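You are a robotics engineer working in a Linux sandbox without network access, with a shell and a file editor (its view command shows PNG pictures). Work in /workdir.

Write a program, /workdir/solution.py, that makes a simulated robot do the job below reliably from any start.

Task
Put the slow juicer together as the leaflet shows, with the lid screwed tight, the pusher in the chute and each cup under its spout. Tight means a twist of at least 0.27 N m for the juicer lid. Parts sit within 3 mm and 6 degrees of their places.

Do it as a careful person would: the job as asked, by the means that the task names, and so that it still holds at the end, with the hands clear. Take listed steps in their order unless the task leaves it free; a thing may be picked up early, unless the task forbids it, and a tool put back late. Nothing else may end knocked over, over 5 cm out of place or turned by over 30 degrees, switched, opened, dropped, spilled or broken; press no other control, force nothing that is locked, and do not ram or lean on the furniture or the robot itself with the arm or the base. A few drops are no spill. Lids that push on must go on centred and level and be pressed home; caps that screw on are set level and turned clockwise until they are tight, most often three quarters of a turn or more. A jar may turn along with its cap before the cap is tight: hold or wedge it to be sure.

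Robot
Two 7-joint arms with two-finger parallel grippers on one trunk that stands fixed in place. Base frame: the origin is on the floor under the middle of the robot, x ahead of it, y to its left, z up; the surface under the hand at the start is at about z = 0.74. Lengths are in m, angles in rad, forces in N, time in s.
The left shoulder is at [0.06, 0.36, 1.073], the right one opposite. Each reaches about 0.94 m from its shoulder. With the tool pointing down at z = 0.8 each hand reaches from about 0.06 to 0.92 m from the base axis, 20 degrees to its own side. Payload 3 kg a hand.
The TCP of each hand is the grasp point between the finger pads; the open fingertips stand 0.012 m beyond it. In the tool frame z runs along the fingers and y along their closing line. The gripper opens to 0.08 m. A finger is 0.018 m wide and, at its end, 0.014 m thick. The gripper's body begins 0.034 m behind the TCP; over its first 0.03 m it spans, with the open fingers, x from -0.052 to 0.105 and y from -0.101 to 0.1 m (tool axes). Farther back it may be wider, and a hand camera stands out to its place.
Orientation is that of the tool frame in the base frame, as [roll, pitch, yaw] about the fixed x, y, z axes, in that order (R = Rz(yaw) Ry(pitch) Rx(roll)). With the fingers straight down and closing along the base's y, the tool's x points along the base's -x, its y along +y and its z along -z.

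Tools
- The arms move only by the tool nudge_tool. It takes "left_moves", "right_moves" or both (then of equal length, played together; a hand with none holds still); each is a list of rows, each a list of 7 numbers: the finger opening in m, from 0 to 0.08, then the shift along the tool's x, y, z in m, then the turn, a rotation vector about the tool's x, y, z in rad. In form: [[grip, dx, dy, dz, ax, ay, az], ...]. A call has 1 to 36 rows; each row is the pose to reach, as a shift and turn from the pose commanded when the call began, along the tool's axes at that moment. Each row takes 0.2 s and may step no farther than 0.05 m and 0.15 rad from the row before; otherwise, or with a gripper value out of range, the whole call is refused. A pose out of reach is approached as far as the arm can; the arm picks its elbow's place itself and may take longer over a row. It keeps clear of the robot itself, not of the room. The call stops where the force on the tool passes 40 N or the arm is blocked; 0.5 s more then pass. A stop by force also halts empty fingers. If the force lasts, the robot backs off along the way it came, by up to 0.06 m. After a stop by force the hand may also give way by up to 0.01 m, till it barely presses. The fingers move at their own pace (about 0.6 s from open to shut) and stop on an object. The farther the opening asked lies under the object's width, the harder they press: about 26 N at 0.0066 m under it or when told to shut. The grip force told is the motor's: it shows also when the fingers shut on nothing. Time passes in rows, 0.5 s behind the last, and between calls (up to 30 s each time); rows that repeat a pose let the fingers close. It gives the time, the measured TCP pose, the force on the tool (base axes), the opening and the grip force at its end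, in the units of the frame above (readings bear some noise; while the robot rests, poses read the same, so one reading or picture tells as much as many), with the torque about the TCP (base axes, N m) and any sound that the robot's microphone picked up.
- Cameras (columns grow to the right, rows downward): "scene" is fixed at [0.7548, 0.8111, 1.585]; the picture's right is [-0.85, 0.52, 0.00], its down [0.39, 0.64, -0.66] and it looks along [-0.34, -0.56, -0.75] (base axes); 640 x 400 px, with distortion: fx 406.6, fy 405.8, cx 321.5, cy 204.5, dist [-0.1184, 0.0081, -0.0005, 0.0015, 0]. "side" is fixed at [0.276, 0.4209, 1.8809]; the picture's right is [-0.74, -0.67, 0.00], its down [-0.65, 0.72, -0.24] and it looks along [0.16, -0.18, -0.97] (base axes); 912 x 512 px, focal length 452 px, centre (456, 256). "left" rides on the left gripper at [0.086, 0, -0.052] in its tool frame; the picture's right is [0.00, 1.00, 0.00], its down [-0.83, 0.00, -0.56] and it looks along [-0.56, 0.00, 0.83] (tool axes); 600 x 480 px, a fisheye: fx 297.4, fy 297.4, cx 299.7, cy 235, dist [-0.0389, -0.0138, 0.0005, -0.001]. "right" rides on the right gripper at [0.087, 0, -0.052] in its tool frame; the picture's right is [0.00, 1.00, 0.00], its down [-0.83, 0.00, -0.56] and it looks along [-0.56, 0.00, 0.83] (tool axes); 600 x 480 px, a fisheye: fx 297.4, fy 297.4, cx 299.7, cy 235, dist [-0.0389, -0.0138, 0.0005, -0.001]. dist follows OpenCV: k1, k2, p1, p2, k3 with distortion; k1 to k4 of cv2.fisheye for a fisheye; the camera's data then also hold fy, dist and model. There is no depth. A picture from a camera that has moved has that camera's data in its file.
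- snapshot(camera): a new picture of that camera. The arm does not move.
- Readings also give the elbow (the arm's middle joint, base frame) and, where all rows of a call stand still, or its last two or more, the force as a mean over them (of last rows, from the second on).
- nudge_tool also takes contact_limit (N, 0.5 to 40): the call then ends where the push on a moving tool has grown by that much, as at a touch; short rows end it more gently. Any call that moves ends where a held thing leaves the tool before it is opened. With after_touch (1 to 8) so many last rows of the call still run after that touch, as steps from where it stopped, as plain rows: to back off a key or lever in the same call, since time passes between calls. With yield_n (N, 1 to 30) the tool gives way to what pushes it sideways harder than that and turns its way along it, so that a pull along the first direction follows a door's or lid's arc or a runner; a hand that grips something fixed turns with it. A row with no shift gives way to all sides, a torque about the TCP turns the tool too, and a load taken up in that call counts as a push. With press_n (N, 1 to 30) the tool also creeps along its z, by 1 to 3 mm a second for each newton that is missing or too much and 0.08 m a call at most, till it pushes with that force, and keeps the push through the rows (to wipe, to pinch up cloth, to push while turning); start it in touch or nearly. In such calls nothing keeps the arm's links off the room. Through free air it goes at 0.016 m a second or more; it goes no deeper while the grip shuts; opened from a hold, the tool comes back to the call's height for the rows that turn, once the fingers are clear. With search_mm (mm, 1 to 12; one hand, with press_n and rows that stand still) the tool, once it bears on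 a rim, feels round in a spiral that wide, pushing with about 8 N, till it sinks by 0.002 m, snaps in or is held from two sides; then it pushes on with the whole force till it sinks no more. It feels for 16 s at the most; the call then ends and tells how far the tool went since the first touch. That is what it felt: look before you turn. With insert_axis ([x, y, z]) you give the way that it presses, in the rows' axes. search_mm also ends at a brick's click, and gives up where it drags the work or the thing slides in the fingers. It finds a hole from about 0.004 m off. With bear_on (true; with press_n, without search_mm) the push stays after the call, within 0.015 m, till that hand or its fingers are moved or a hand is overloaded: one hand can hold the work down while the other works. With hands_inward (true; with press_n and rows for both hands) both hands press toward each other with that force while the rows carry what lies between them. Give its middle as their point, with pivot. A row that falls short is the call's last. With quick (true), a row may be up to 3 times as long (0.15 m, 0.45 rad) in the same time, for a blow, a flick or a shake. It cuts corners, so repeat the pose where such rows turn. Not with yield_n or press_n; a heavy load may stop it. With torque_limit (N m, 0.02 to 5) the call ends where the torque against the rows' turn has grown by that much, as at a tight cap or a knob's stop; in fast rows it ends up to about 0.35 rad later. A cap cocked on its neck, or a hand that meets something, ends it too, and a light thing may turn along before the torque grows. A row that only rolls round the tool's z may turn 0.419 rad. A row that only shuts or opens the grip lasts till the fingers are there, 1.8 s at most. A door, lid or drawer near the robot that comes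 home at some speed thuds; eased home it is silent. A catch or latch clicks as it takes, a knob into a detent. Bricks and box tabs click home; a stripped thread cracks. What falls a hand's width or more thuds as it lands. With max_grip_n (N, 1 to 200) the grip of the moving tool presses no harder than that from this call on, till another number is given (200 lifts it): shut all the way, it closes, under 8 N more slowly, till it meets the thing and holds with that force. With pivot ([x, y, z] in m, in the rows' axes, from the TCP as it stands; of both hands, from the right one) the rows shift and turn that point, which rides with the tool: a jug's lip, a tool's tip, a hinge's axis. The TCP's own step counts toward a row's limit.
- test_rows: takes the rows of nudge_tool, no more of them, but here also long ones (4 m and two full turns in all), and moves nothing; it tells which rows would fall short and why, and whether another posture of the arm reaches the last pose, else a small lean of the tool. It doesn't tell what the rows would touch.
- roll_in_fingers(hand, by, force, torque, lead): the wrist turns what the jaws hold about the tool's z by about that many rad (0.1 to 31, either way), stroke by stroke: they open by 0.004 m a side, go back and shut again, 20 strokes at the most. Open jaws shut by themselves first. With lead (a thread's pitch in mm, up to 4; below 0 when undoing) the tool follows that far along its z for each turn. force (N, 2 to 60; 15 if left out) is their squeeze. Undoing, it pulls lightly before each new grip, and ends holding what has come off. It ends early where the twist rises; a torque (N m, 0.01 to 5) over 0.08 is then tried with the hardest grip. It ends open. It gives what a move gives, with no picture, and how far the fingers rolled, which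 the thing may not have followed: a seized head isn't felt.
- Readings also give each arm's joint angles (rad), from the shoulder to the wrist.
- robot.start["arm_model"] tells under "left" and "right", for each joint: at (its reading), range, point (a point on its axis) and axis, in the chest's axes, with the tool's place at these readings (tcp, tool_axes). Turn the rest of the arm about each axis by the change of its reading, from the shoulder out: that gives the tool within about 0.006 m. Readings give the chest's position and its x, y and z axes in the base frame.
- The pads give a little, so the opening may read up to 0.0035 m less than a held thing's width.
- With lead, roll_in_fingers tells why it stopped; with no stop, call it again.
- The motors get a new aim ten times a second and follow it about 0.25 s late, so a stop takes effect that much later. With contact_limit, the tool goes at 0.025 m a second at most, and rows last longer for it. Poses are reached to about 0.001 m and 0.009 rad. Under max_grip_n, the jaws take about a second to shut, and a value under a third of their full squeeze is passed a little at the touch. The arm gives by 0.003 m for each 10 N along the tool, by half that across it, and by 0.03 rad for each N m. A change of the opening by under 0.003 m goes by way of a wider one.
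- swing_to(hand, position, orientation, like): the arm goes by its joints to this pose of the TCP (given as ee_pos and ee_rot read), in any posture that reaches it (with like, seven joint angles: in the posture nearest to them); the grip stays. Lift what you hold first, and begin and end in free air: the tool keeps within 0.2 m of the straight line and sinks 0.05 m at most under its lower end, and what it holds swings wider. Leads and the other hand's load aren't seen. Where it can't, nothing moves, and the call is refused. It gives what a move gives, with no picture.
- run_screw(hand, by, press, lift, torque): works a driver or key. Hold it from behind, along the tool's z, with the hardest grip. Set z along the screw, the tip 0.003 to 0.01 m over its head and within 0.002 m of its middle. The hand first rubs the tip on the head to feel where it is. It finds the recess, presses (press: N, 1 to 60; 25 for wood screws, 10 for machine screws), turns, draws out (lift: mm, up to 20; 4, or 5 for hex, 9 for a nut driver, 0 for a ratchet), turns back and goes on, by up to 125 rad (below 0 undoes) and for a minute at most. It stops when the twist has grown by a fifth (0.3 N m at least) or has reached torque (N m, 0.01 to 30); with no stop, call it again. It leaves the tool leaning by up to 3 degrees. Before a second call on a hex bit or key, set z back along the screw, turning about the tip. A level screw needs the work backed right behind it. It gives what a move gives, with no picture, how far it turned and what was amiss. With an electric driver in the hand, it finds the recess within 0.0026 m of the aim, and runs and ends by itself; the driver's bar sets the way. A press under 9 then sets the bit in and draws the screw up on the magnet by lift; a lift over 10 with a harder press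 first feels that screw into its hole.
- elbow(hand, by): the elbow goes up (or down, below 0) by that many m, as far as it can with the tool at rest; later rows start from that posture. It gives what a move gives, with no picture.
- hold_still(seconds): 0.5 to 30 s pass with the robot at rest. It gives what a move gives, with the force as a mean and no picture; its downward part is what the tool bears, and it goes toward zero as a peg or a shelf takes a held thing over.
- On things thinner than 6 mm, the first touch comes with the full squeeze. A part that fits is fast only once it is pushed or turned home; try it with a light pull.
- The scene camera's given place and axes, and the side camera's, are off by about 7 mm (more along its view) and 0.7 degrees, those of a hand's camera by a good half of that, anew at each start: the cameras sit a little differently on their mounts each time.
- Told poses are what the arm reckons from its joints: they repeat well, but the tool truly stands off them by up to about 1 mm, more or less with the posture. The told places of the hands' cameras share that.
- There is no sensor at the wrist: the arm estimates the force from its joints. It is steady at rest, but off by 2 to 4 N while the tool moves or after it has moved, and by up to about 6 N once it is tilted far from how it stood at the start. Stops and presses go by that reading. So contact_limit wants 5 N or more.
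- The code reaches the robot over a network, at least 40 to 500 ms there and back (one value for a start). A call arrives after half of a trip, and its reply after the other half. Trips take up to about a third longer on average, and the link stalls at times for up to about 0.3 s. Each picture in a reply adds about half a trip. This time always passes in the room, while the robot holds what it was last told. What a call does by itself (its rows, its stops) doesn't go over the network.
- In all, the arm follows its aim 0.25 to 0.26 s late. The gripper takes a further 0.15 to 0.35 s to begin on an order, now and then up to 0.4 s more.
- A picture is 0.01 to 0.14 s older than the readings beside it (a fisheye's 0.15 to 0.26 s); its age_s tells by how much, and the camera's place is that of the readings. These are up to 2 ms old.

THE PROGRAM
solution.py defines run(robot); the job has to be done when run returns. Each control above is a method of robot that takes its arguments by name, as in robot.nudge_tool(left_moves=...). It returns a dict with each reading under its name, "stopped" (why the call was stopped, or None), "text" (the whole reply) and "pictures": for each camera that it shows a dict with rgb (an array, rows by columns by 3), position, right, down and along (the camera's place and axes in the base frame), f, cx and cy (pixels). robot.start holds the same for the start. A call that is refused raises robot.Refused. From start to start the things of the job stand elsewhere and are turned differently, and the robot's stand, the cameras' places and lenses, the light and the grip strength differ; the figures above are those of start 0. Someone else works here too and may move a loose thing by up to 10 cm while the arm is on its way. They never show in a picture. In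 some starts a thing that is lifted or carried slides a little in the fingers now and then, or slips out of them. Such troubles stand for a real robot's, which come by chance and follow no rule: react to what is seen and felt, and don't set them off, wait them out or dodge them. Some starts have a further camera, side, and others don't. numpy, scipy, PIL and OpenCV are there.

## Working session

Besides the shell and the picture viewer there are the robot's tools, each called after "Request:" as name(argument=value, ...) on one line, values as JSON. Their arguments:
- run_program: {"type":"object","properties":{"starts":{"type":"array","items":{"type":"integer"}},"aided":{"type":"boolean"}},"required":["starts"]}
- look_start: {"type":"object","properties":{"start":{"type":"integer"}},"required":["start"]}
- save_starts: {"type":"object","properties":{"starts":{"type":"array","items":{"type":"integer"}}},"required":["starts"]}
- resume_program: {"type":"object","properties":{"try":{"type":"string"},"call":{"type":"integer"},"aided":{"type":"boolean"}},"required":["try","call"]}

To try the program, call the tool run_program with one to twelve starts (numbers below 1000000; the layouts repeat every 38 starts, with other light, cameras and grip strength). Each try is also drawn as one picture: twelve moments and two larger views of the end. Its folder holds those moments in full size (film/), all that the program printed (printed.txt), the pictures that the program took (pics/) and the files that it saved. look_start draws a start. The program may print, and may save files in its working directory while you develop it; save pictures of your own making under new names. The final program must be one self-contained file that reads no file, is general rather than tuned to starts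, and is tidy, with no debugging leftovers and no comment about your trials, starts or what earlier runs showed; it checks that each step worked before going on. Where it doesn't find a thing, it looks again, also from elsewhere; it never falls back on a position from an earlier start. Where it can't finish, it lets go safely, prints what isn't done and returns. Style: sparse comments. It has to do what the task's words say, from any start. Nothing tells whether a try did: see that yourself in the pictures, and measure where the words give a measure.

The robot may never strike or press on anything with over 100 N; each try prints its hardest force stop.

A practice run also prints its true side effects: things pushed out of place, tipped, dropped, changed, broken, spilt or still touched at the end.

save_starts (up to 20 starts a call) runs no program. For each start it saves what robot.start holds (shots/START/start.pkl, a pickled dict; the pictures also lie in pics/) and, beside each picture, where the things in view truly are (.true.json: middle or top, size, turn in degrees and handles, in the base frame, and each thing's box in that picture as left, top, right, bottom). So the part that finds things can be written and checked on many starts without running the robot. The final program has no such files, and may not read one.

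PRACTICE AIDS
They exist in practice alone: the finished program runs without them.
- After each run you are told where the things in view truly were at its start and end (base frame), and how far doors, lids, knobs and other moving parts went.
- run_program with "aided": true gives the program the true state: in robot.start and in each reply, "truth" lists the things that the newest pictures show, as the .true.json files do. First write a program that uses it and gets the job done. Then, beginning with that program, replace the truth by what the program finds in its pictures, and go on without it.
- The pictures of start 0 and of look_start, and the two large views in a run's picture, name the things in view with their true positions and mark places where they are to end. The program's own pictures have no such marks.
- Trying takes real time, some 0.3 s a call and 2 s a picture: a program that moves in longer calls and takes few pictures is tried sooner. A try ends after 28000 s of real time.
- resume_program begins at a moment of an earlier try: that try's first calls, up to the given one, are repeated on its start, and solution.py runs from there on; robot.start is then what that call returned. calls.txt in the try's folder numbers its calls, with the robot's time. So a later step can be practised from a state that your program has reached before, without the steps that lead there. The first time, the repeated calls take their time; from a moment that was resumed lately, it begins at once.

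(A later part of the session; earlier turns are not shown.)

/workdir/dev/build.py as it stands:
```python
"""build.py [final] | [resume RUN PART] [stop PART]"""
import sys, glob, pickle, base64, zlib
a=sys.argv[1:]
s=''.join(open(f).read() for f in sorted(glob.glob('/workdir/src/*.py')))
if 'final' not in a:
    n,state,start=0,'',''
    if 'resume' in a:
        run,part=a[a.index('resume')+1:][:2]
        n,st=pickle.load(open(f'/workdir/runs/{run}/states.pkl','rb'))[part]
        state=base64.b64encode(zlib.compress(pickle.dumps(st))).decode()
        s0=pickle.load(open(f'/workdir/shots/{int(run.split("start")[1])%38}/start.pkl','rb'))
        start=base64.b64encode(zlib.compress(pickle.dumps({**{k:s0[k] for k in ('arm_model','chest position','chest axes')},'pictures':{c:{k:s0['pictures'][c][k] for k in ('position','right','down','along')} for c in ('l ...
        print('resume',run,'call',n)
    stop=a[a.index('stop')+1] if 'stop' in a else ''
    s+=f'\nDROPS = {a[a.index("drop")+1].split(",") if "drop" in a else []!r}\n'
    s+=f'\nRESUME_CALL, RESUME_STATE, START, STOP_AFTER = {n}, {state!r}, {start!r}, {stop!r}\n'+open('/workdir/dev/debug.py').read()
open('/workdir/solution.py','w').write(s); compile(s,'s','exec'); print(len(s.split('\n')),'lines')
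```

View /workdir/v/a.png

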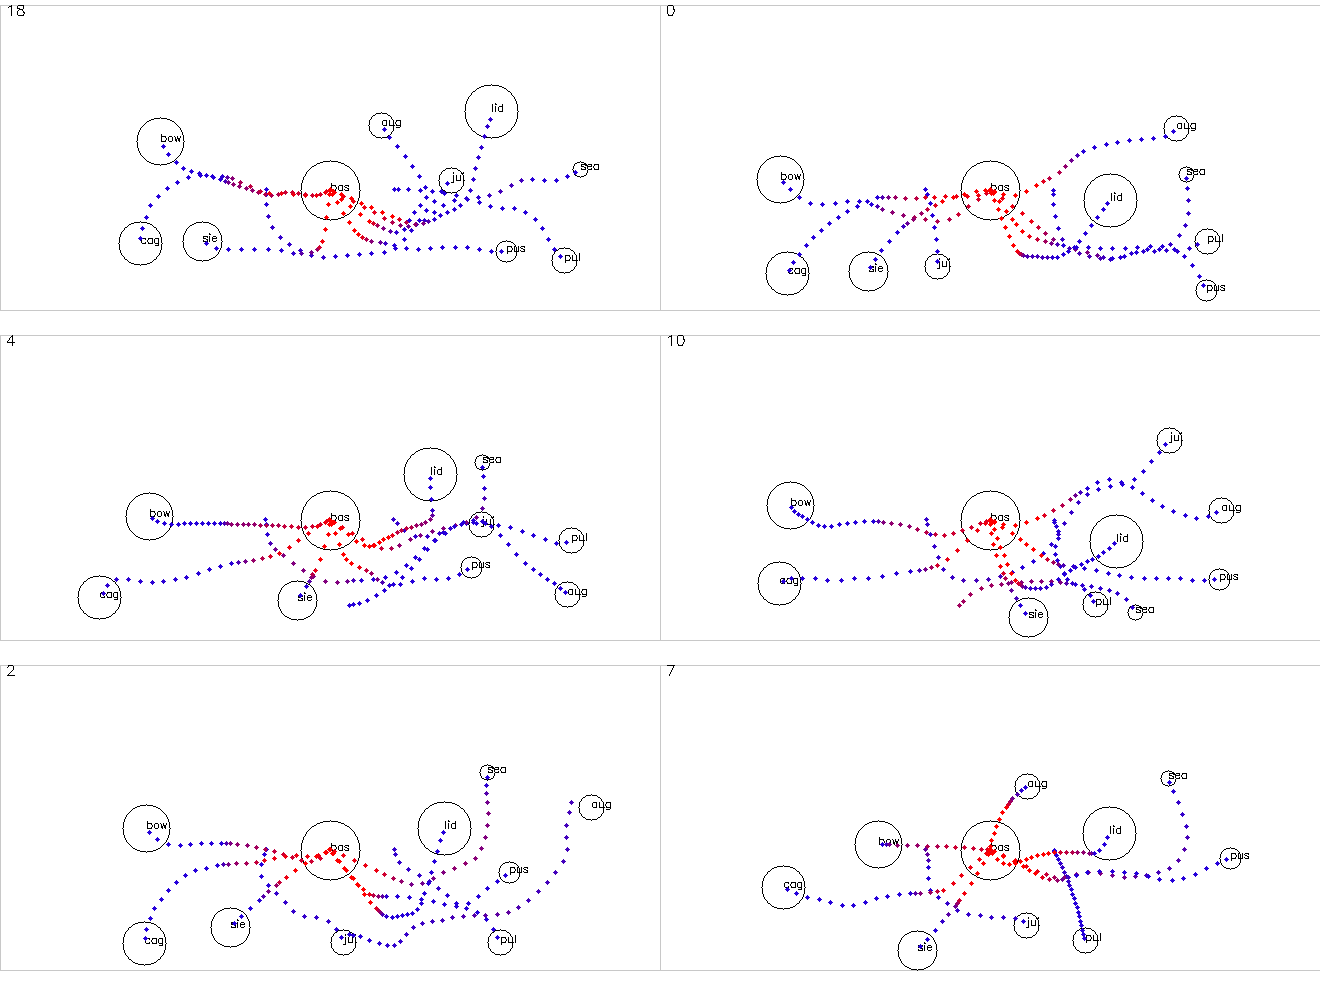

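```bash
cd /workdir && python3 dev/build.py
```

```text
1676 lines
```

Request:
run_program(starts=[38,48,18,42,50,41,40,43,45,46,52,53], aided=true)

```text
start 38: the program ran to its end; ended at 739 s after 334 calls; force stops 0; side effects: none; picture: runs/019_start38/film.png
truly, at the start (base frame, m): juice cup middle [0.412, 0.205, 0.779], turned 163.0 degrees; pulp cup middle [0.461, -0.335, 0.784], turned 4.0 degrees; juicer bowl middle [0.588, 0.519, 0.777], turned -108.0 degrees; shaft seal middle [0.597, -0.292, 0.756], turned -62.0 degrees; wiper cage middle [0.397, 0.506, 0.782], turned -108.0 degrees; sieve basket middle [0.401, 0.344, 0.789], turned -49.0 degrees; auger middle [0.689, -0.273, 0.782], turned -69.0 degrees; pusher middle [0.365, -0.332, 0.774], turned -109.0 degrees; juicer lid middle [0.544, -0.141, 0.804], turned 81.0 degrees; slow juicer base middle [0.565, 0.1, 0.808], turned -90.0 degrees; juicer lid board middle [0.518, -0.183, 0.745], turned -93.0 degrees; juicer basket board middle [0.518, 0.414, 0.745], turned -97.0 degrees; bearing block middle [0.845, 0.377, 1.419], turned -90.0 degrees
truly, at the end (base frame, m): juice cup middle [0.566, 0.192, 0.787], turned 125.0 degrees; pulp cup middle [0.565, 0.008, 0.787], turned 85.0 degrees; juicer bowl middle [0.565, 0.099, 0.871], turned -91.0 degrees; shaft seal middle [0.565, 0.1, 0.854], turned 42.0 degrees; wiper cage middle [0.565, 0.099, 0.88], turned 179.0 degrees; sieve basket middle [0.565, 0.099, 0.887], turned -75.0 degrees; auger middle [0.565, 0.1, 0.901], turned -27.0 degrees; pusher middle [0.565, 0.099, 0.985], turned -40.0 degrees; juicer lid middle [0.565, 0.099, 0.94], turned -22.0 degrees

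start 48: the program ran to its end; ended at 768 s after 391 calls; force stops 0; side effects: none; picture: runs/019_start48/film.png
truly, at the start (base frame, m): juice cup middle [0.624, -0.358, 0.779], turned 10.0 degrees; pulp cup middle [0.296, -0.211, 0.79], turned 111.0 degrees; juicer bowl middle [0.494, 0.399, 0.777], turned 94.0 degrees; shaft seal middle [0.28, -0.29, 0.751], turned 56.0 degrees; wiper cage middle [0.338, 0.421, 0.782], turned -166.0 degrees; sieve basket middle [0.271, -0.076, 0.778], turned -118.0 degrees; auger middle [0.485, -0.462, 0.782], turned -61.0 degrees; pusher middle [0.347, -0.459, 0.774], turned -152.0 degrees; juicer lid middle [0.423, -0.253, 0.804], turned -105.0 degrees; bearing block middle [0.745, 0.277, 1.419], turned -90.0 degrees; bearing block middle [0.787, 0.277, 1.419], turned -90.0 degrees; juicer lid board middle [0.44, -0.292, 0.745], turned -90.0 degrees; mash pan middle [0.805, 0.373, 1.433], turned -90.0 degrees; hopper board middle [0.875, 0.295, 1.447], turned -90.0 degrees; crank middle [0.801, 0.206, 1.458], turned -90.0 degrees; slow juicer base middle [0.465, 0.0, 0.808], turned -90.0 degrees
truly, at the end (base frame, m): juice cup middle [0.465, 0.093, 0.787], turned 71.0 degrees; pulp cup middle [0.465, -0.094, 0.787], turned 3.0 degrees; juicer bowl middle [0.465, 0.0, 0.871], turned -91.0 degrees; shaft seal middle [0.465, 0.001, 0.854], turned -111.0 degrees; wiper cage middle [0.465, 0.0, 0.88], turned 89.0 degrees; sieve basket middle [0.465, 0.0, 0.887], turned -92.0 degrees; auger middle [0.465, 0.0, 0.901], turned -28.0 degrees; pusher middle [0.466, 0.0, 0.985], turned -79.0 degrees; juicer lid middle [0.465, 0.0, 0.94], turned 147.0 degrees
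juice cup: the juice cup has moved

start 18: the program ran to its end; ended at 607 s after 333 calls; force stops 0; side effects: none; picture: runs/019_start18/film.png
truly, at the start (base frame, m): juice cup middle [0.585, -0.292, 0.79], turned 134.0 degrees; pulp cup middle [0.424, -0.518, 0.779], turned -164.0 degrees; juicer bowl middle [0.661, 0.289, 0.777], turned 80.0 degrees; shaft seal middle [0.606, -0.55, 0.745], turned 143.0 degrees; wiper cage middle [0.458, 0.33, 0.782], turned -159.0 degrees; sieve basket middle [0.462, 0.205, 0.789], turned -8.0 degrees; auger middle [0.695, -0.153, 0.782], turned -27.0 degrees; pusher middle [0.441, -0.402, 0.785], turned -57.0 degrees; juicer lid middle [0.722, -0.373, 0.8], turned -118.0 degrees; bearing block middle [0.845, 0.227, 1.419], turned -90.0 degrees; slow juicer base middle [0.565, -0.05, 0.808], turned -90.0 degrees; juicer lid board middle [0.54, -0.342, 0.745], turned -90.0 degrees; bearing block middle [0.887, 0.227, 1.419], turned -90.0 degrees; juicer basket board middle [0.555, 0.246, 0.745], turned -83.0 degrees; mash pan middle [0.905, 0.323, 1.433], turned -90.0 degrees; bearing block middle [0.929, 0.227, 1.419], turned -90.0 degrees
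truly, at the end (base frame, m): juice cup middle [0.565, 0.043, 0.787], turned 171.0 degrees; pulp cup middle [0.566, -0.142, 0.787], turned -126.0 degrees; juicer bowl middle [0.565, -0.051, 0.871], turned -91.0 degrees; shaft seal middle [0.565, -0.05, 0.854], turned 140.0 degrees; wiper cage middle [0.565, -0.05, 0.88], turned 179.0 degrees; sieve basket middle [0.566, -0.05, 0.887], turned -23.0 degrees; auger middle [0.565, -0.05, 0.901], turned -92.0 degrees; pusher middle [0.566, -0.051, 0.985], turned -29.0 degrees; juicer lid middle [0.565, -0.051, 0.94], turned 141.0 degrees

start 42: the program ran to its end; ended at 722 s after 452 calls; force stops 0; side effects: none; picture: runs/019_start42/film.png
truly, at the start (base frame, m): juice cup middle [0.456, -0.352, 0.79], turned -4.0 degrees; pulp cup middle [0.424, -0.532, 0.779], turned -103.0 degrees; juicer bowl middle [0.472, 0.311, 0.777], turned 112.0 degrees; shaft seal middle [0.58, -0.354, 0.756], turned 124.0 degrees; wiper cage middle [0.31, 0.411, 0.778], turned 123.0 degrees; sieve basket middle [0.305, 0.015, 0.778], turned 149.0 degrees; auger middle [0.316, -0.525, 0.782], turned 71.0 degrees; pusher middle [0.372, -0.333, 0.785], turned 153.0 degrees; juicer lid middle [0.557, -0.251, 0.804], turned 95.0 degrees; slow juicer base middle [0.465, -0.05, 0.808], turned -90.0 degrees; juicer lid board middle [0.439, -0.34, 0.745], turned -91.0 degrees; slow juicer leaflet middle [0.755, -0.088, 0.873], turned -94.0 degrees; juicer basket board middle [0.417, 0.247, 0.745], turned -98.0 degrees
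truly, at the end (base frame, m): juice cup middle [0.465, 0.042, 0.787], turned 31.0 degrees; pulp cup middle [0.466, -0.142, 0.787], turned 13.0 degrees; juicer bowl middle [0.465, -0.05, 0.871], turned -91.0 degrees; shaft seal middle [0.465, -0.05, 0.854], turned 132.0 degrees; wiper cage middle [0.465, -0.051, 0.88], turned -2.0 degrees; sieve basket middle [0.465, -0.051, 0.887], turned 107.0 degrees; auger middle [0.465, -0.05, 0.901], turned 153.0 degrees; pusher middle [0.465, -0.05, 0.985], turned 176.0 degrees; juicer lid middle [0.465, -0.05, 0.94], turned -22.0 degrees
pulp cup: the pulp cup has moved

start 50: the program ran to its end; ended at 820 s after 460 calls; force stops 0; side effects: none; picture: runs/019_start50/film.png
truly, at the start (base frame, m): juice cup middle [0.372, -0.403, 0.779], turned 81.0 degrees; pulp cup middle [0.428, -0.001, 0.779], turned 134.0 degrees; juicer bowl middle [0.642, 0.319, 0.777], turned 74.0 degrees; shaft seal middle [0.613, -0.517, 0.745], turned 124.0 degrees; wiper cage middle [0.465, 0.434, 0.782], turned 8.0 degrees; sieve basket middle [0.401, 0.282, 0.789], turned 98.0 degrees; auger middle [0.414, -0.163, 0.793], turned -13.0 degrees; pusher middle [0.58, -0.403, 0.774], turned 72.0 degrees; juicer lid middle [0.569, -0.203, 0.804], turned 149.0 degrees; slow juicer base middle [0.565, 0.05, 0.808], turned -90.0 degrees; juicer basket board middle [0.521, 0.332, 0.745], turned -87.0 degrees; juicer lid board middle [0.54, -0.242, 0.745], turned -90.0 degrees
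truly, at the end (base frame, m): juice cup middle [0.565, 0.144, 0.787], turned -177.0 degrees; pulp cup middle [0.565, -0.042, 0.787], turned -177.0 degrees; juicer bowl middle [0.565, 0.049, 0.871], turned -91.0 degrees; shaft seal middle [0.565, 0.049, 0.854], turned -45.0 degrees; wiper cage middle [0.566, 0.049, 0.88], turned -1.0 degrees; sieve basket middle [0.566, 0.049, 0.887], turned 80.0 degrees; auger middle [0.565, 0.05, 0.901], turned 31.0 degrees; pusher middle [0.565, 0.05, 0.985], turned -165.0 degrees; juicer lid middle [0.565, 0.049, 0.94], turned 40.0 degrees
cage: the cage slipped out of the fingers
pusher: the pusher slipped out of the fingers

start 41: the program ran to its end; ended at 702 s after 366 calls; force stops 0; side effects: none; picture: runs/019_start41/film.png
truly, at the start (base frame, m): juice cup middle [0.456, -0.011, 0.779], turned -94.0 degrees; pulp cup middle [0.396, -0.362, 0.784], turned 50.0 degrees; juicer bowl middle [0.506, 0.291, 0.777], turned -111.0 degrees; shaft seal middle [0.625, -0.298, 0.756], turned 166.0 degrees; wiper cage middle [0.55, 0.492, 0.779], turned -178.0 degrees; sieve basket middle [0.744, 0.196, 0.783], turned -91.0 degrees; auger middle [0.598, -0.483, 0.768], turned -171.0 degrees; pusher middle [0.774, -0.237, 0.774], turned 13.0 degrees; juicer lid middle [0.641, -0.206, 0.804], turned -87.0 degrees; juicer basket board middle [0.585, 0.345, 0.745], turned -88.0 degrees; slow juicer base middle [0.615, 0.05, 0.808], turned -90.0 degrees; juicer lid board middle [0.569, -0.265, 0.745], turned -87.0 degrees; slow juicer leaflet middle [0.904, 0.027, 0.873], turned -88.0 degrees
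truly, at the end (base frame, m): juice cup middle [0.615, 0.142, 0.787], turned -167.0 degrees; pulp cup middle [0.615, -0.043, 0.787], turned -35.0 degrees; juicer bowl middle [0.615, 0.051, 0.871], turned -91.0 degrees; shaft seal middle [0.615, 0.051, 0.854], turned 178.0 degrees; wiper cage middle [0.614, 0.051, 0.88], turned 178.0 degrees; sieve basket middle [0.614, 0.051, 0.887], turned -151.0 degrees; auger middle [0.615, 0.051, 0.901], turned -90.0 degrees; pusher middle [0.615, 0.052, 0.985], turned 65.0 degrees; juicer lid middle [0.615, 0.051, 0.94], turned 153.0 degrees

start 40: the program ran to its end; ended at 618 s after 354 calls; force stops 0; side effects: none; picture: runs/019_start40/film.png
truly, at the start (base frame, m): juice cup middle [0.431, -0.127, 0.779], turned 161.0 degrees; pulp cup middle [0.432, -0.44, 0.79], turned -108.0 degrees; juicer bowl middle [0.657, 0.268, 0.777], turned 17.0 degrees; shaft seal middle [0.77, -0.415, 0.745], turned -43.0 degrees; wiper cage middle [0.428, 0.271, 0.782], turned 55.0 degrees; sieve basket middle [0.46, 0.099, 0.789], turned -40.0 degrees; auger middle [0.701, -0.623, 0.768], turned -170.0 degrees; pusher middle [0.57, -0.458, 0.785], turned -147.0 degrees; juicer lid middle [0.658, -0.329, 0.804], turned -69.0 degrees; juicer lid board middle [0.557, -0.415, 0.745], turned -86.0 degrees; juicer basket board middle [0.552, 0.189, 0.745], turned -91.0 degrees; slow juicer base middle [0.615, -0.1, 0.808], turned -90.0 degrees
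truly, at the end (base frame, m): juice cup middle [0.615, -0.007, 0.787], turned -158.0 degrees; pulp cup middle [0.616, -0.195, 0.787], turned -57.0 degrees; juicer bowl middle [0.615, -0.101, 0.871], turned -91.0 degrees; shaft seal middle [0.615, -0.1, 0.854], turned 9.0 degrees; wiper cage middle [0.615, -0.1, 0.88], turned 0.0 degrees; sieve basket middle [0.616, -0.1, 0.887], turned -51.0 degrees; auger middle [0.615, -0.1, 0.901], turned -92.0 degrees; pusher middle [0.616, -0.1, 0.985], turned -104.0 degrees; juicer lid middle [0.615, -0.101, 0.94], turned -179.0 degrees

start 43: the program ran to its end; ended at 620 s after 338 calls; force stops 0; side effects: none; picture: runs/019_start43/film.png
truly, at the start (base frame, m): juice cup middle [0.355, -0.213, 0.79], turned -174.0 degrees; pulp cup middle [0.316, -0.059, 0.779], turned -41.0 degrees; juicer bowl middle [0.528, 0.453, 0.777], turned -99.0 degrees; shaft seal middle [0.422, -0.275, 0.756], turned 62.0 degrees; wiper cage middle [0.385, 0.454, 0.782], turned 83.0 degrees; sieve basket middle [0.442, 0.254, 0.789], turned 169.0 degrees; auger middle [0.473, -0.431, 0.782], turned -71.0 degrees; pusher middle [0.473, -0.141, 0.785], turned 126.0 degrees; juicer lid middle [0.64, -0.371, 0.799], turned 87.0 degrees; juicer lid board middle [0.49, -0.242, 0.745], turned -90.0 degrees; bearing block middle [0.795, 0.327, 1.419], turned -90.0 degrees; slow juicer base middle [0.515, 0.05, 0.808], turned -90.0 degrees; bearing block middle [0.837, 0.327, 1.419], turned -90.0 degrees; thumb nut middle [0.805, -0.287, 1.419], turned -90.0 degrees; juicer basket board middle [0.471, 0.357, 0.745], turned -96.0 degrees; thumb nut middle [0.805, -0.347, 1.419], turned -90.0 degrees
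truly, at the end (base frame, m): juice cup middle [0.515, 0.143, 0.787], turned -161.0 degrees; pulp cup middle [0.515, -0.041, 0.787], turned -48.0 degrees; juicer bowl middle [0.515, 0.049, 0.871], turned -91.0 degrees; shaft seal middle [0.515, 0.049, 0.854], turned 92.0 degrees; wiper cage middle [0.515, 0.05, 0.88], turned -1.0 degrees; sieve basket middle [0.515, 0.05, 0.887], turned 144.0 degrees; auger middle [0.515, 0.05, 0.901], turned -28.0 degrees; pusher middle [0.515, 0.05, 0.985], turned 151.0 degrees; juicer lid middle [0.515, 0.049, 0.94], turned -1.0 degrees

start 45: the program ran to its end; ended at 657 s after 378 calls; force stops 0; side effects: none; picture: runs/019_start45/film.png
truly, at the start (base frame, m): juice cup middle [0.315, -0.173, 0.779], turned -179.0 degrees; pulp cup middle [0.285, -0.29, 0.779], turned -165.0 degrees; juicer bowl middle [0.476, 0.124, 0.777], turned -174.0 degrees; shaft seal middle [0.609, -0.456, 0.756], turned -23.0 degrees; wiper cage middle [0.39, 0.313, 0.782], turned 30.0 degrees; sieve basket middle [0.265, 0.046, 0.778], turned 138.0 degrees; auger middle [0.593, -0.175, 0.782], turned -1.0 degrees; pusher middle [0.449, -0.581, 0.774], turned 178.0 degrees; juicer lid middle [0.498, -0.338, 0.804], turned -116.0 degrees; bearing block middle [0.745, 0.177, 1.419], turned -90.0 degrees; juicer lid board middle [0.466, -0.392, 0.745], turned -89.0 degrees; bearing block middle [0.787, 0.177, 1.419], turned -90.0 degrees; slow juicer base middle [0.465, -0.1, 0.808], turned -90.0 degrees; mash pan middle [0.805, 0.273, 1.433], turned -90.0 degrees; hopper board middle [0.875, 0.195, 1.447], turned -90.0 degrees; crank middle [0.801, 0.107, 1.458], turned -90.0 degrees
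truly, at the end (base frame, m): juice cup middle [0.465, -0.008, 0.787], turned -164.0 degrees; pulp cup middle [0.465, -0.192, 0.787], turned 53.0 degrees; juicer bowl middle [0.465, -0.101, 0.871], turned -91.0 degrees; shaft seal middle [0.465, -0.1, 0.854], turned -45.0 degrees; wiper cage middle [0.466, -0.101, 0.88], turned -2.0 degrees; sieve basket middle [0.465, -0.1, 0.887], turned 126.0 degrees; auger middle [0.465, -0.1, 0.901], turned -88.0 degrees; pusher middle [0.466, -0.1, 0.985], turned -122.0 degrees; juicer lid middle [0.465, -0.101, 0.94], turned 140.0 degrees

start 46: the program ran to its end; ended at 600 s after 347 calls; force stops 0; side effects: none; picture: runs/019_start46/film.png
truly, at the start (base frame, m): juice cup middle [0.469, -0.365, 0.79], turned -9.0 degrees; pulp cup middle [0.426, -0.141, 0.779], turned 45.0 degrees; juicer bowl middle [0.643, 0.338, 0.777], turned -19.0 degrees; shaft seal middle [0.637, -0.524, 0.751], turned -122.0 degrees; wiper cage middle [0.561, 0.165, 0.782], turned 92.0 degrees; sieve basket middle [0.377, -0.035, 0.778], turned 79.0 degrees; auger middle [0.682, -0.093, 0.782], turned 10.0 degrees; pusher middle [0.624, -0.454, 0.785], turned 117.0 degrees; juicer lid middle [0.664, -0.301, 0.804], turned -98.0 degrees; bearing block middle [0.845, 0.227, 1.419], turned -90.0 degrees; juicer lid board middle [0.55, -0.37, 0.745], turned -97.0 degrees; bearing block middle [0.887, 0.227, 1.419], turned -90.0 degrees; mash pan middle [0.905, 0.323, 1.433], turned -90.0 degrees; juicer basket board middle [0.547, 0.249, 0.745], turned -79.0 degrees; crank middle [0.901, 0.156, 1.458], turned -90.0 degrees; hopper board middle [0.975, 0.245, 1.447], turned -90.0 degrees
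truly, at the end (base frame, m): juice cup middle [0.566, 0.042, 0.787], turned 45.0 degrees; pulp cup middle [0.565, -0.142, 0.787], turned 54.0 degrees; juicer bowl middle [0.565, -0.05, 0.871], turned -91.0 degrees; shaft seal middle [0.565, -0.05, 0.854], turned 56.0 degrees; wiper cage middle [0.565, -0.051, 0.88], turned 91.0 degrees; sieve basket middle [0.565, -0.051, 0.887], turned 84.0 degrees; auger middle [0.565, -0.05, 0.901], turned -90.0 degrees; pusher middle [0.565, -0.049, 0.985], turned 113.0 degrees; juicer lid middle [0.565, -0.05, 0.94], turned 153.0 degrees

start 52: the program ran to its end; ended at 601 s after 319 calls; force stops 0; side effects: none; picture: runs/019_start52/film.png
truly, at the start (base frame, m): juice cup middle [0.47, -0.249, 0.779], turned -41.0 degrees; pulp cup middle [0.702, -0.505, 0.784], turned -26.0 degrees; juicer bowl middle [0.789, 0.245, 0.777], turned -179.0 degrees; shaft seal middle [0.65, -0.226, 0.756], turned 65.0 degrees; wiper cage middle [0.494, 0.362, 0.778], turned 129.0 degrees; sieve basket middle [0.606, 0.188, 0.789], turned 162.0 degrees; auger middle [0.843, -0.342, 0.782], turned -16.0 degrees; pusher middle [0.841, -0.479, 0.774], turned -138.0 degrees; juicer lid middle [0.718, -0.363, 0.804], turned 29.0 degrees; juicer lid board middle [0.66, -0.353, 0.745], turned -86.0 degrees; juicer basket board middle [0.641, 0.237, 0.745], turned -86.0 degrees; slow juicer base middle [0.665, -0.05, 0.808], turned -90.0 degrees
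truly, at the end (base frame, m): juice cup middle [0.665, 0.042, 0.787], turned -169.0 degrees; pulp cup middle [0.666, -0.141, 0.787], turned 20.0 degrees; juicer bowl middle [0.665, -0.05, 0.871], turned -91.0 degrees; shaft seal middle [0.664, -0.049, 0.854], turned 12.0 degrees; wiper cage middle [0.665, -0.05, 0.88], turned 89.0 degrees; sieve basket middle [0.665, -0.05, 0.887], turned 147.0 degrees; auger middle [0.665, -0.05, 0.901], turned 24.0 degrees; pusher middle [0.666, -0.049, 0.985], turned -103.0 degrees; juicer lid middle [0.665, -0.05, 0.94], turned -75.0 degrees

start 53: the program ran to its end; ended at 681 s after 400 calls; force stops 0; side effects: none; picture: runs/019_start53/film.png
truly, at the start (base frame, m): juice cup middle [0.741, 0.09, 0.779], turned -25.0 degrees; pulp cup middle [0.497, -0.361, 0.779], turned -83.0 degrees; juicer bowl middle [0.694, 0.52, 0.777], turned -56.0 degrees; shaft seal middle [0.853, -0.16, 0.745], turned -75.0 degrees; wiper cage middle [0.533, 0.504, 0.782], turned -69.0 degrees; sieve basket middle [0.499, 0.367, 0.789], turned -42.0 degrees; auger middle [0.664, -0.303, 0.793], turned 5.0 degrees; pusher middle [0.465, -0.258, 0.785], turned 145.0 degrees; juicer lid middle [0.457, 0.077, 0.793], turned -168.0 degrees; slow juicer base middle [0.615, 0.1, 0.808], turned -90.0 degrees; juicer lid board middle [0.572, -0.181, 0.745], turned -87.0 degrees; juicer basket board middle [0.613, 0.406, 0.745], turned -85.0 degrees; bearing block middle [0.895, 0.377, 1.419], turned -90.0 degrees; slow juicer leaflet middle [0.915, 0.132, 0.873], turned -86.0 degrees; bearing block middle [0.937, 0.377, 1.419], turned -90.0 degrees
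truly, at the end (base frame, m): juice cup middle [0.615, 0.192, 0.787], turned 25.0 degrees; pulp cup middle [0.615, 0.008, 0.787], turned -70.0 degrees; juicer bowl middle [0.615, 0.101, 0.871], turned -91.0 degrees; shaft seal middle [0.615, 0.1, 0.854], turned -28.0 degrees; wiper cage middle [0.615, 0.101, 0.88], turned -92.0 degrees; sieve basket middle [0.615, 0.102, 0.887], turned -66.0 degrees; auger middle [0.615, 0.1, 0.901], turned -30.0 degrees; pusher middle [0.615, 0.101, 0.985], turned 174.0 degrees; juicer lid middle [0.615, 0.101, 0.94], turned 127.0 degrees
juice cup: the juice cup has moved
```

```bash
cd /workdir; for r in runs/019_*; do echo "$r: $(grep -c 'sits False' $r/log.txt) sitsF $(grep -c 'pressed False' $r/log.txt) pressF $(grep -c RELAY $r/log.txt) relay; k>0: $(grep -c ' k[1-9]' $r/log.txt); lidT $(grep -B1 'pressed True proud -[2-6]\.' $r/log.txt | grep press_n | sed 's/.*T \[[^,]*,[^,]*,//; s/\].*//' | tr '\n' ' ') $(tail -1 $r/log.txt | cut -c10-)"; done; grep -h "sits False\|pressed False" runs/019_*/log.txt | cut -c1-170; ls v | head -50
```

```text
runs/019_start18: 0 sitsF 0 pressF 0 relay; k>0: 0; lidT  0.88    END real 1188 cpu 88
runs/019_start38: 0 sitsF 0 pressF 0 relay; k>0: 0; lidT  1.33    END real 1368 cpu 96
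runs/019_start40: 0 sitsF 0 pressF 2 relay; k>0: 2; lidT  0.46    END real 1232 cpu 105
runs/019_start41: 0 sitsF 0 pressF 1 relay; k>0: 1; lidT  0.78    END real 1260 cpu 93
runs/019_start42: 0 sitsF 3 pressF 1 relay; k>0: 2; lidT  1.39    END real 1437 cpu 97
runs/019_start43: 0 sitsF 0 pressF 0 relay; k>0: 2; lidT  1.01    END real 1202 cpu 90
runs/019_start45: 0 sitsF 0 pressF 0 relay; k>0: 1; lidT  0.74    END real 1302 cpu 130
runs/019_start46: 0 sitsF 0 pressF 0 relay; k>0: 1; lidT    END real 1153 cpu 101
runs/019_start48: 0 sitsF 0 pressF 1 relay; k>0: 1; lidT  0.99    END real 1369 cpu 102
runs/019_start50: 0 sitsF 0 pressF 1 relay; k>0: 1; lidT  0.46    END real 1528 cpu 165
runs/019_start52: 0 sitsF 0 pressF 0 relay; k>0: 0; lidT  0.5    END real 1223 cpu 90
runs/019_start53: 0 sitsF 0 pressF 1 relay; k>0: 1; lidT  1.06    END real 1378 cpu 137
262   418    pressed False proud 7.5
267   426    pressed False proud 6.5
273   435    pressed False proud 9.0
a.png
b.png
```

```bash
cd /workdir; for r in 40 46 50 52; do echo "-- $r"; grep "press_n" runs/019_start$r/log.txt | tail -8 | sed 's/  */ /g' | cut -c1-130; done; sed -n '/^25[0-9] /,/sits/p' runs/019_start42/log.txt | grep -v target| sed 's/t0.0 //g; s/  */ /g' | cut -c1-170; grep -h " k[1-9]" runs/019_*/log.txt | sed 's/t0.0 //g; s/  */ /g' | cut -c1-170
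```

```text
-- 40
312 547 . {'press_n': 5, 'torque_limit': 0.45} z242.8 F [-1.4, 0.8, 2.8] T [0.02, -0.12, -0.01] w 0.045 
313 555 . {'press_n': 5, 'torque_limit': 0.45} z240.9 F [0.0, 1.3, 4.8] T [-0.07, -0.04, -0.03] w 0.0447 
314 558 . {'press_n': 5, 'torque_limit': 0.45} z240.3 F [-0.1, 2.5, 1.0] T [-0.06, 0.12, -0.09] w 0.0447 stopped in row 11 (right 
315 560 . {'press_n': 5} z240.3 F [0.3, 0.0, 5.0] T [0.04, 0.22, 0.47] w 0.0447 
316 560 . {'press_n': 5} z240.2 F [-0.1, 0.0, 3.4] T [0.03, 0.03, 0.5] w 0.045 
317 562 . {'press_n': 5} z240.1 F [0.5, -0.4, 3.2] T [0.03, -0.04, 0.52] w 0.045 
318 562 . {'press_n': 5} z240.1 F [-1.2, 1.7, 4.2] T [0.01, -0.1, 0.43] w 0.045 
319 564 . {'press_n': 5} z240.0 F [-1.2, 0.2, 3.8] T [0.03, -0.12, 0.46] w 0.0447 
-- 46
298 522 . {'press_n': 5} z241.2 F [1.1, -2.2, 2.8] T [-0.15, -0.12, 0.53] w 0.045 
299 523 . {'press_n': 5} z241.1 F [2.6, -3.3, 3.8] T [0.01, 0.04, 0.41] w 0.045 
300 524 . {'press_n': 5} z240.9 F [2.3, -3.2, 3.5] T [-0.06, 0.01, 0.46] w 0.0447 
301 525 . {'press_n': 5} z240.9 F [3.3, -0.3, 2.0] T [-0.26, 0.07, 0.24] w 0.0441 
302 527 . {'press_n': 5, 'torque_limit': 0.45} z241.0 F [2.6, 1.4, 6.5] T [-0.13, 0.14, 0.58] w 0.045 
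306 537 . {'press_n': 5} z238.7 F [-2.2, -1.7, 5.6] T [0.2, 0.16, 0.3] w 0.0447 
307 538 . {'press_n': 5, 'torque_limit': 0.45} z238.3 F [1.2, 0.3, 0.2] T [-0.06, 0.18, 0.0] w 0.0441 stopped in row 5 (right hand
308 539 . {'press_n': 5} z238.3 F [-1.9, 0.0, 5.4] T [-0.1, 0.02, 0.7] w 0.0441 
-- 50
316 541 . {'press_n': 5, 'torque_limit': 0.45} z243.7 F [-1.3, 4.3, 3.0] T [0.05, -0.08, -0.02] w 0.0441 
317 548 . {'press_n': 5, 'torque_limit': 0.45} z241.9 F [0.6, 3.0, 3.8] T [0.17, -0.24, -0.13] w 0.0441 
318 552 . {'press_n': 5, 'torque_limit': 0.45} z240.7 F [-0.5, 1.3, 1.4] T [0.19, -0.08, -0.04] w 0.0441 stopped in row 11 (right 
319 552 . {'press_n': 5} z240.7 F [1.0, 0.6, 1.8] T [0.22, -0.32, 0.38] w 0.0441 
320 554 . {'press_n': 5} z240.6 F [-1.0, 0.2, 3.9] T [-0.03, -0.06, 0.46] w 0.0441 
321 554 . {'press_n': 5} z240.6 F [-0.5, 0.6, 4.6] T [-0.04, -0.06, 0.42] w 0.0441 
322 555 . {'press_n': 5} z240.4 F [-1.1, 0.4, 2.8] T [-0.03, -0.16, 0.55] w 0.0445 
323 556 . {'press_n': 5} z240.5 F [-2.3, -0.6, 4.6] T [0.22, -0.18, 0.46] w 0.0449 
-- 52
278 533 . {'press_n': 5, 'torque_limit': 0.45} z241.1 F [-1.3, 2.7, 5.3] T [-0.01, 0.22, 0.36] w 0.0442 
279 534 . {'press_n': 5} z241.1 F [0.9, 1.9, 1.9] T [0.03, 0.17, 0.21] w 0.0442 
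280 537 . {'press_n': 5, 'torque_limit': 0.45} z240.4 F [-0.4, 1.0, -1.9] T [-0.12, 0.19, 0.27] w 0.0442 stopped in row 9 (right h
281 538 . {'press_n': 5} z240.3 F [-3.5, 0.5, 8.0] T [-0.12, 0.14, 0.43] w 0.0441 
282 539 . {'press_n': 5} z240.3 F [-2.7, 1.2, 2.3] T [-0.22, 0.24, 0.42] w 0.0435 
283 540 . {'press_n': 5} z240.3 F [-3.6, 0.1, 4.4] T [-0.23, 0.31, 0.55] w 0.0435 
284 542 . {'press_n': 5} z240.2 F [-4.2, 1.6, 3.9] T [-0.26, 0.06, 0.6] w 0.0435 
285 543 . {'press_n': 5} z240.2 F [-3.9, 0.6, 4.9] T [-0.08, 0.02, 0.5] w 0.0435 
255 406 took sieve p[303.9 14.1 -0. ] t0.1 y4 pre 0.78 w 3.3 q [ 0.81 0.21 0.21 2.62 -0.16 0.31 0.29]
259 411 gauge p[462. -51.8 201.9] t0.8 y-38 | err[-1. -1. -0.] true t0 y109.0 slid [ 2.2 -1.3 0.4] [ 1. -2. 33.] s0 0.57 max 0.57 k0 w 3.6
261 413 gauge p[463.8 -52.6 177.2] t1.2 y-39 | err[-0. -1. 0.] true t0 y108.0 slid [ 2.2 -1.5 0.4] [ 3. -1. 32.] s0 0.59 max 0.61 k0 w 3.6
262 418 . {'contact_limit': 8} z194.4 F [-0.3, -0.3, -0.4] T [0.18, 0.23, 0.14] w 0.0036 stopped in row 19 (left hand): CONTACT
262 418 pressed False proud 7.5
264 420 gauge p[464.7 -52.4 181.9] t2.0 y-38 | err[-0. -0. -0.] true t1 y108.0 slid [ 2. -1.5 0.3] [-2. 6. 28.] s0 0.59 max 0.59 k0 w 3.6
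266 421 gauge p[464.7 -52.2 176.8] t1.8 y-38 | err[-0. -0. -0.] true t1 y108.0 slid [ 1.8 -1.5 0.4] [-1. 10. 26.] s0 0.58 max 0.58 k0 w 3.6
267 426 . {'contact_limit': 8} z193.4 F [0.2, -1.3, -1.4] T [0.14, 0.21, -0.05] w 0.0036 stopped in row 19 (left hand): CONTACT
267 426 pressed False proud 6.5
269 428 gauge p[464.7 -51.6 181.6] t2.0 y-38 | err[-0. -1. 1.] true t1 y108.0 slid [ 1.7 -1.5 0.2] [-2. 12. 22.] s0 0.61 max 0.61 k0 w 3.6
271 429 gauge p[464.3 -53. 176.8] t2.1 y-37 | err[-1. -1. 1.] true t1 y108.0 slid [ 1.4 -1.5 0.3] [-2. 13. 17.] s0 0.57 max 0.59 k0 w 3.6
273 435 . {'contact_limit': 8} z195.7 F [-1.5, -0.9, 0.1] T [0.19, 0.03, 0.26] w 0.0036 stopped in row 18 (left hand): CONTACT
273 435 pressed False proud 9.0
275 437 gauge p[466.5 -53.4 180.5] t2.6 y-37 | err[-0. -0. -0.] true t1 y108.0 slid [ 1.5 -1.5 0.3] [ 1. 14. 17.] s0 0.59 max 0.60 k0 w 3.6
277 438 gauge p[463.6 -52.5 177.8] t2.6 y-37 | err[-0. -1. 1.] true t0 y108.0 slid [ 1.4 -1.6 0.2] [ 2. 12. 14.] s0 0.59 max 0.59 k0 w 3.6
279 440 gauge p[464.2 -52.6 176.7] t2.8 y-37 | err[-1. -1. -0.] true t1 y108.0 slid [ 1.2 -1.5 0.3] [ 3. 14. 12.] s0 0.60 max 0.61 k0 w 3.6
281 446 . {'contact_limit': 8} z186.4 F [0.8, 0.6, -0.6] T [0.12, 0.13, 0.21] w 0.0036 stopped in row 20 (left hand): CONTACT
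282 446 gaugeN p[464.5 -53.4 109.5] t2.8 y-37 | err[-1. -1. 0.] true t1 y109.0 slid [ 1.3 -1.5 0.3] [-6. 13. 16.] s0 0.60 max 0.60 k0 w 3.6
282 446 pressed True proud -0.2
285 450 sits True p[464.8 -53.3 109.7] t0.7 y-37 | err[-0. -1. 1.] true t0 y109.0 off seat [ 1.2 -2.3 0.2] s0 0.72 max 0.72 k0
 75 130 gauge p[614.1 29.1 26.5] t0.6 y36 | err[-1. 1. 0.] true t0 y-158.0 slid [ 2.8 -0. -0.7] [ -1. -11. -2.] s0 0.61 max 0.73 k8 w 55.4
223 373 gauge p[612.2 -98.3 202.2] t1.4 y-20 | err[-2. 0. 0.] true t0 y-51.0 slid [ 3.5 -0.3 0.5] [ 3. -11. 37.] s0 0.42 max 0.64 k9 w 3.4
136 257 gauge p[613.4 47.8 166.7] t1.4 y-91 | err[-0. -0. 1.] true t0 y-92.0 slid [ 1.1 -2.2 -0.3] [ 7. 19. 20.] s0 0.30 max 0.42 k3 w 3.1
229 368 gauge p[463.9 -49.2 188.8] t2.5 y-85 | err[-0. -1. -0.] true t2 y5.0 slid [-0.4 -1.9 0. ] [ -8. -4. -91.] s0 0.44 max 0.65 k2 w 3.0
307 490 gauge p[291.2 -92. 23.4] t1.6 y96 | err[-2. -1. -3.] true t0 y152.0 slid [-0.7 -0.3 2. ] [-0. 27. -2.] s0 0.52 max 0.55 k2 w 17.2
 82 160 gauge p[511.8 178.6 26.1] t1.0 y18 | err[-1. 0. 0.] true t0 y-161.0 slid [ 2.8 -0.2 -0.1] [ 2. -10. -0.] s0 0.65 max 0.74 k1 w 55.2
115 213 gauge p[511.8 -78.4 25.5] t1.1 y1 | err[-3. 0. 0.] true t0 y-48.0 slid [1.7 1.2 0. ] [-6. -9. -3.] s0 0.67 max 0.70 k4 w 55.4
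246 418 gauge p[465.2 -97.3 186.9] y85 | err[-1. 2. -0.] true t0 y-5.0 slid [-4.2 1.2 1.9] [ 0. 4. 95.] s0 0.53 max 0.56 k4 w 4.0
187 318 gauge p[569.2 -47.5 188.3] y89 | err[ 1. 1. -1.] true t0 y89.0 slid [-1.7 1.9 -0.2] [-4. -8. 19.] s0 0.56 max 0.62 k2 w 4.2
250 483 gauge p[463. 2.4 188.3] t1.9 y5 | err[-2. 0. -1.] true t1 y95.0 slid [-0.4 -0.3 0.4] [ 13. -4. -97.] s0 0.36 max 0.66 k9 w 3.9
142 247 gauge p[569.4 51.8 167.6] y-90 | err[3. 1. 1.] true t0 y-89.0 slid [-0.5 2.1 -0.7] [ -6. 11. -16.] s0 0.42 max 0.45 k3 w 3.1
164 275 gauge p[614.7 100.9 142.8] y-90 | err[ 1. -0. 1.] true t0 y-90.0 slid [ 0.2 -0.9 -0.4] [-15. 11. -31.] s0 0.40 max 0.46 k8 w 3.4
```

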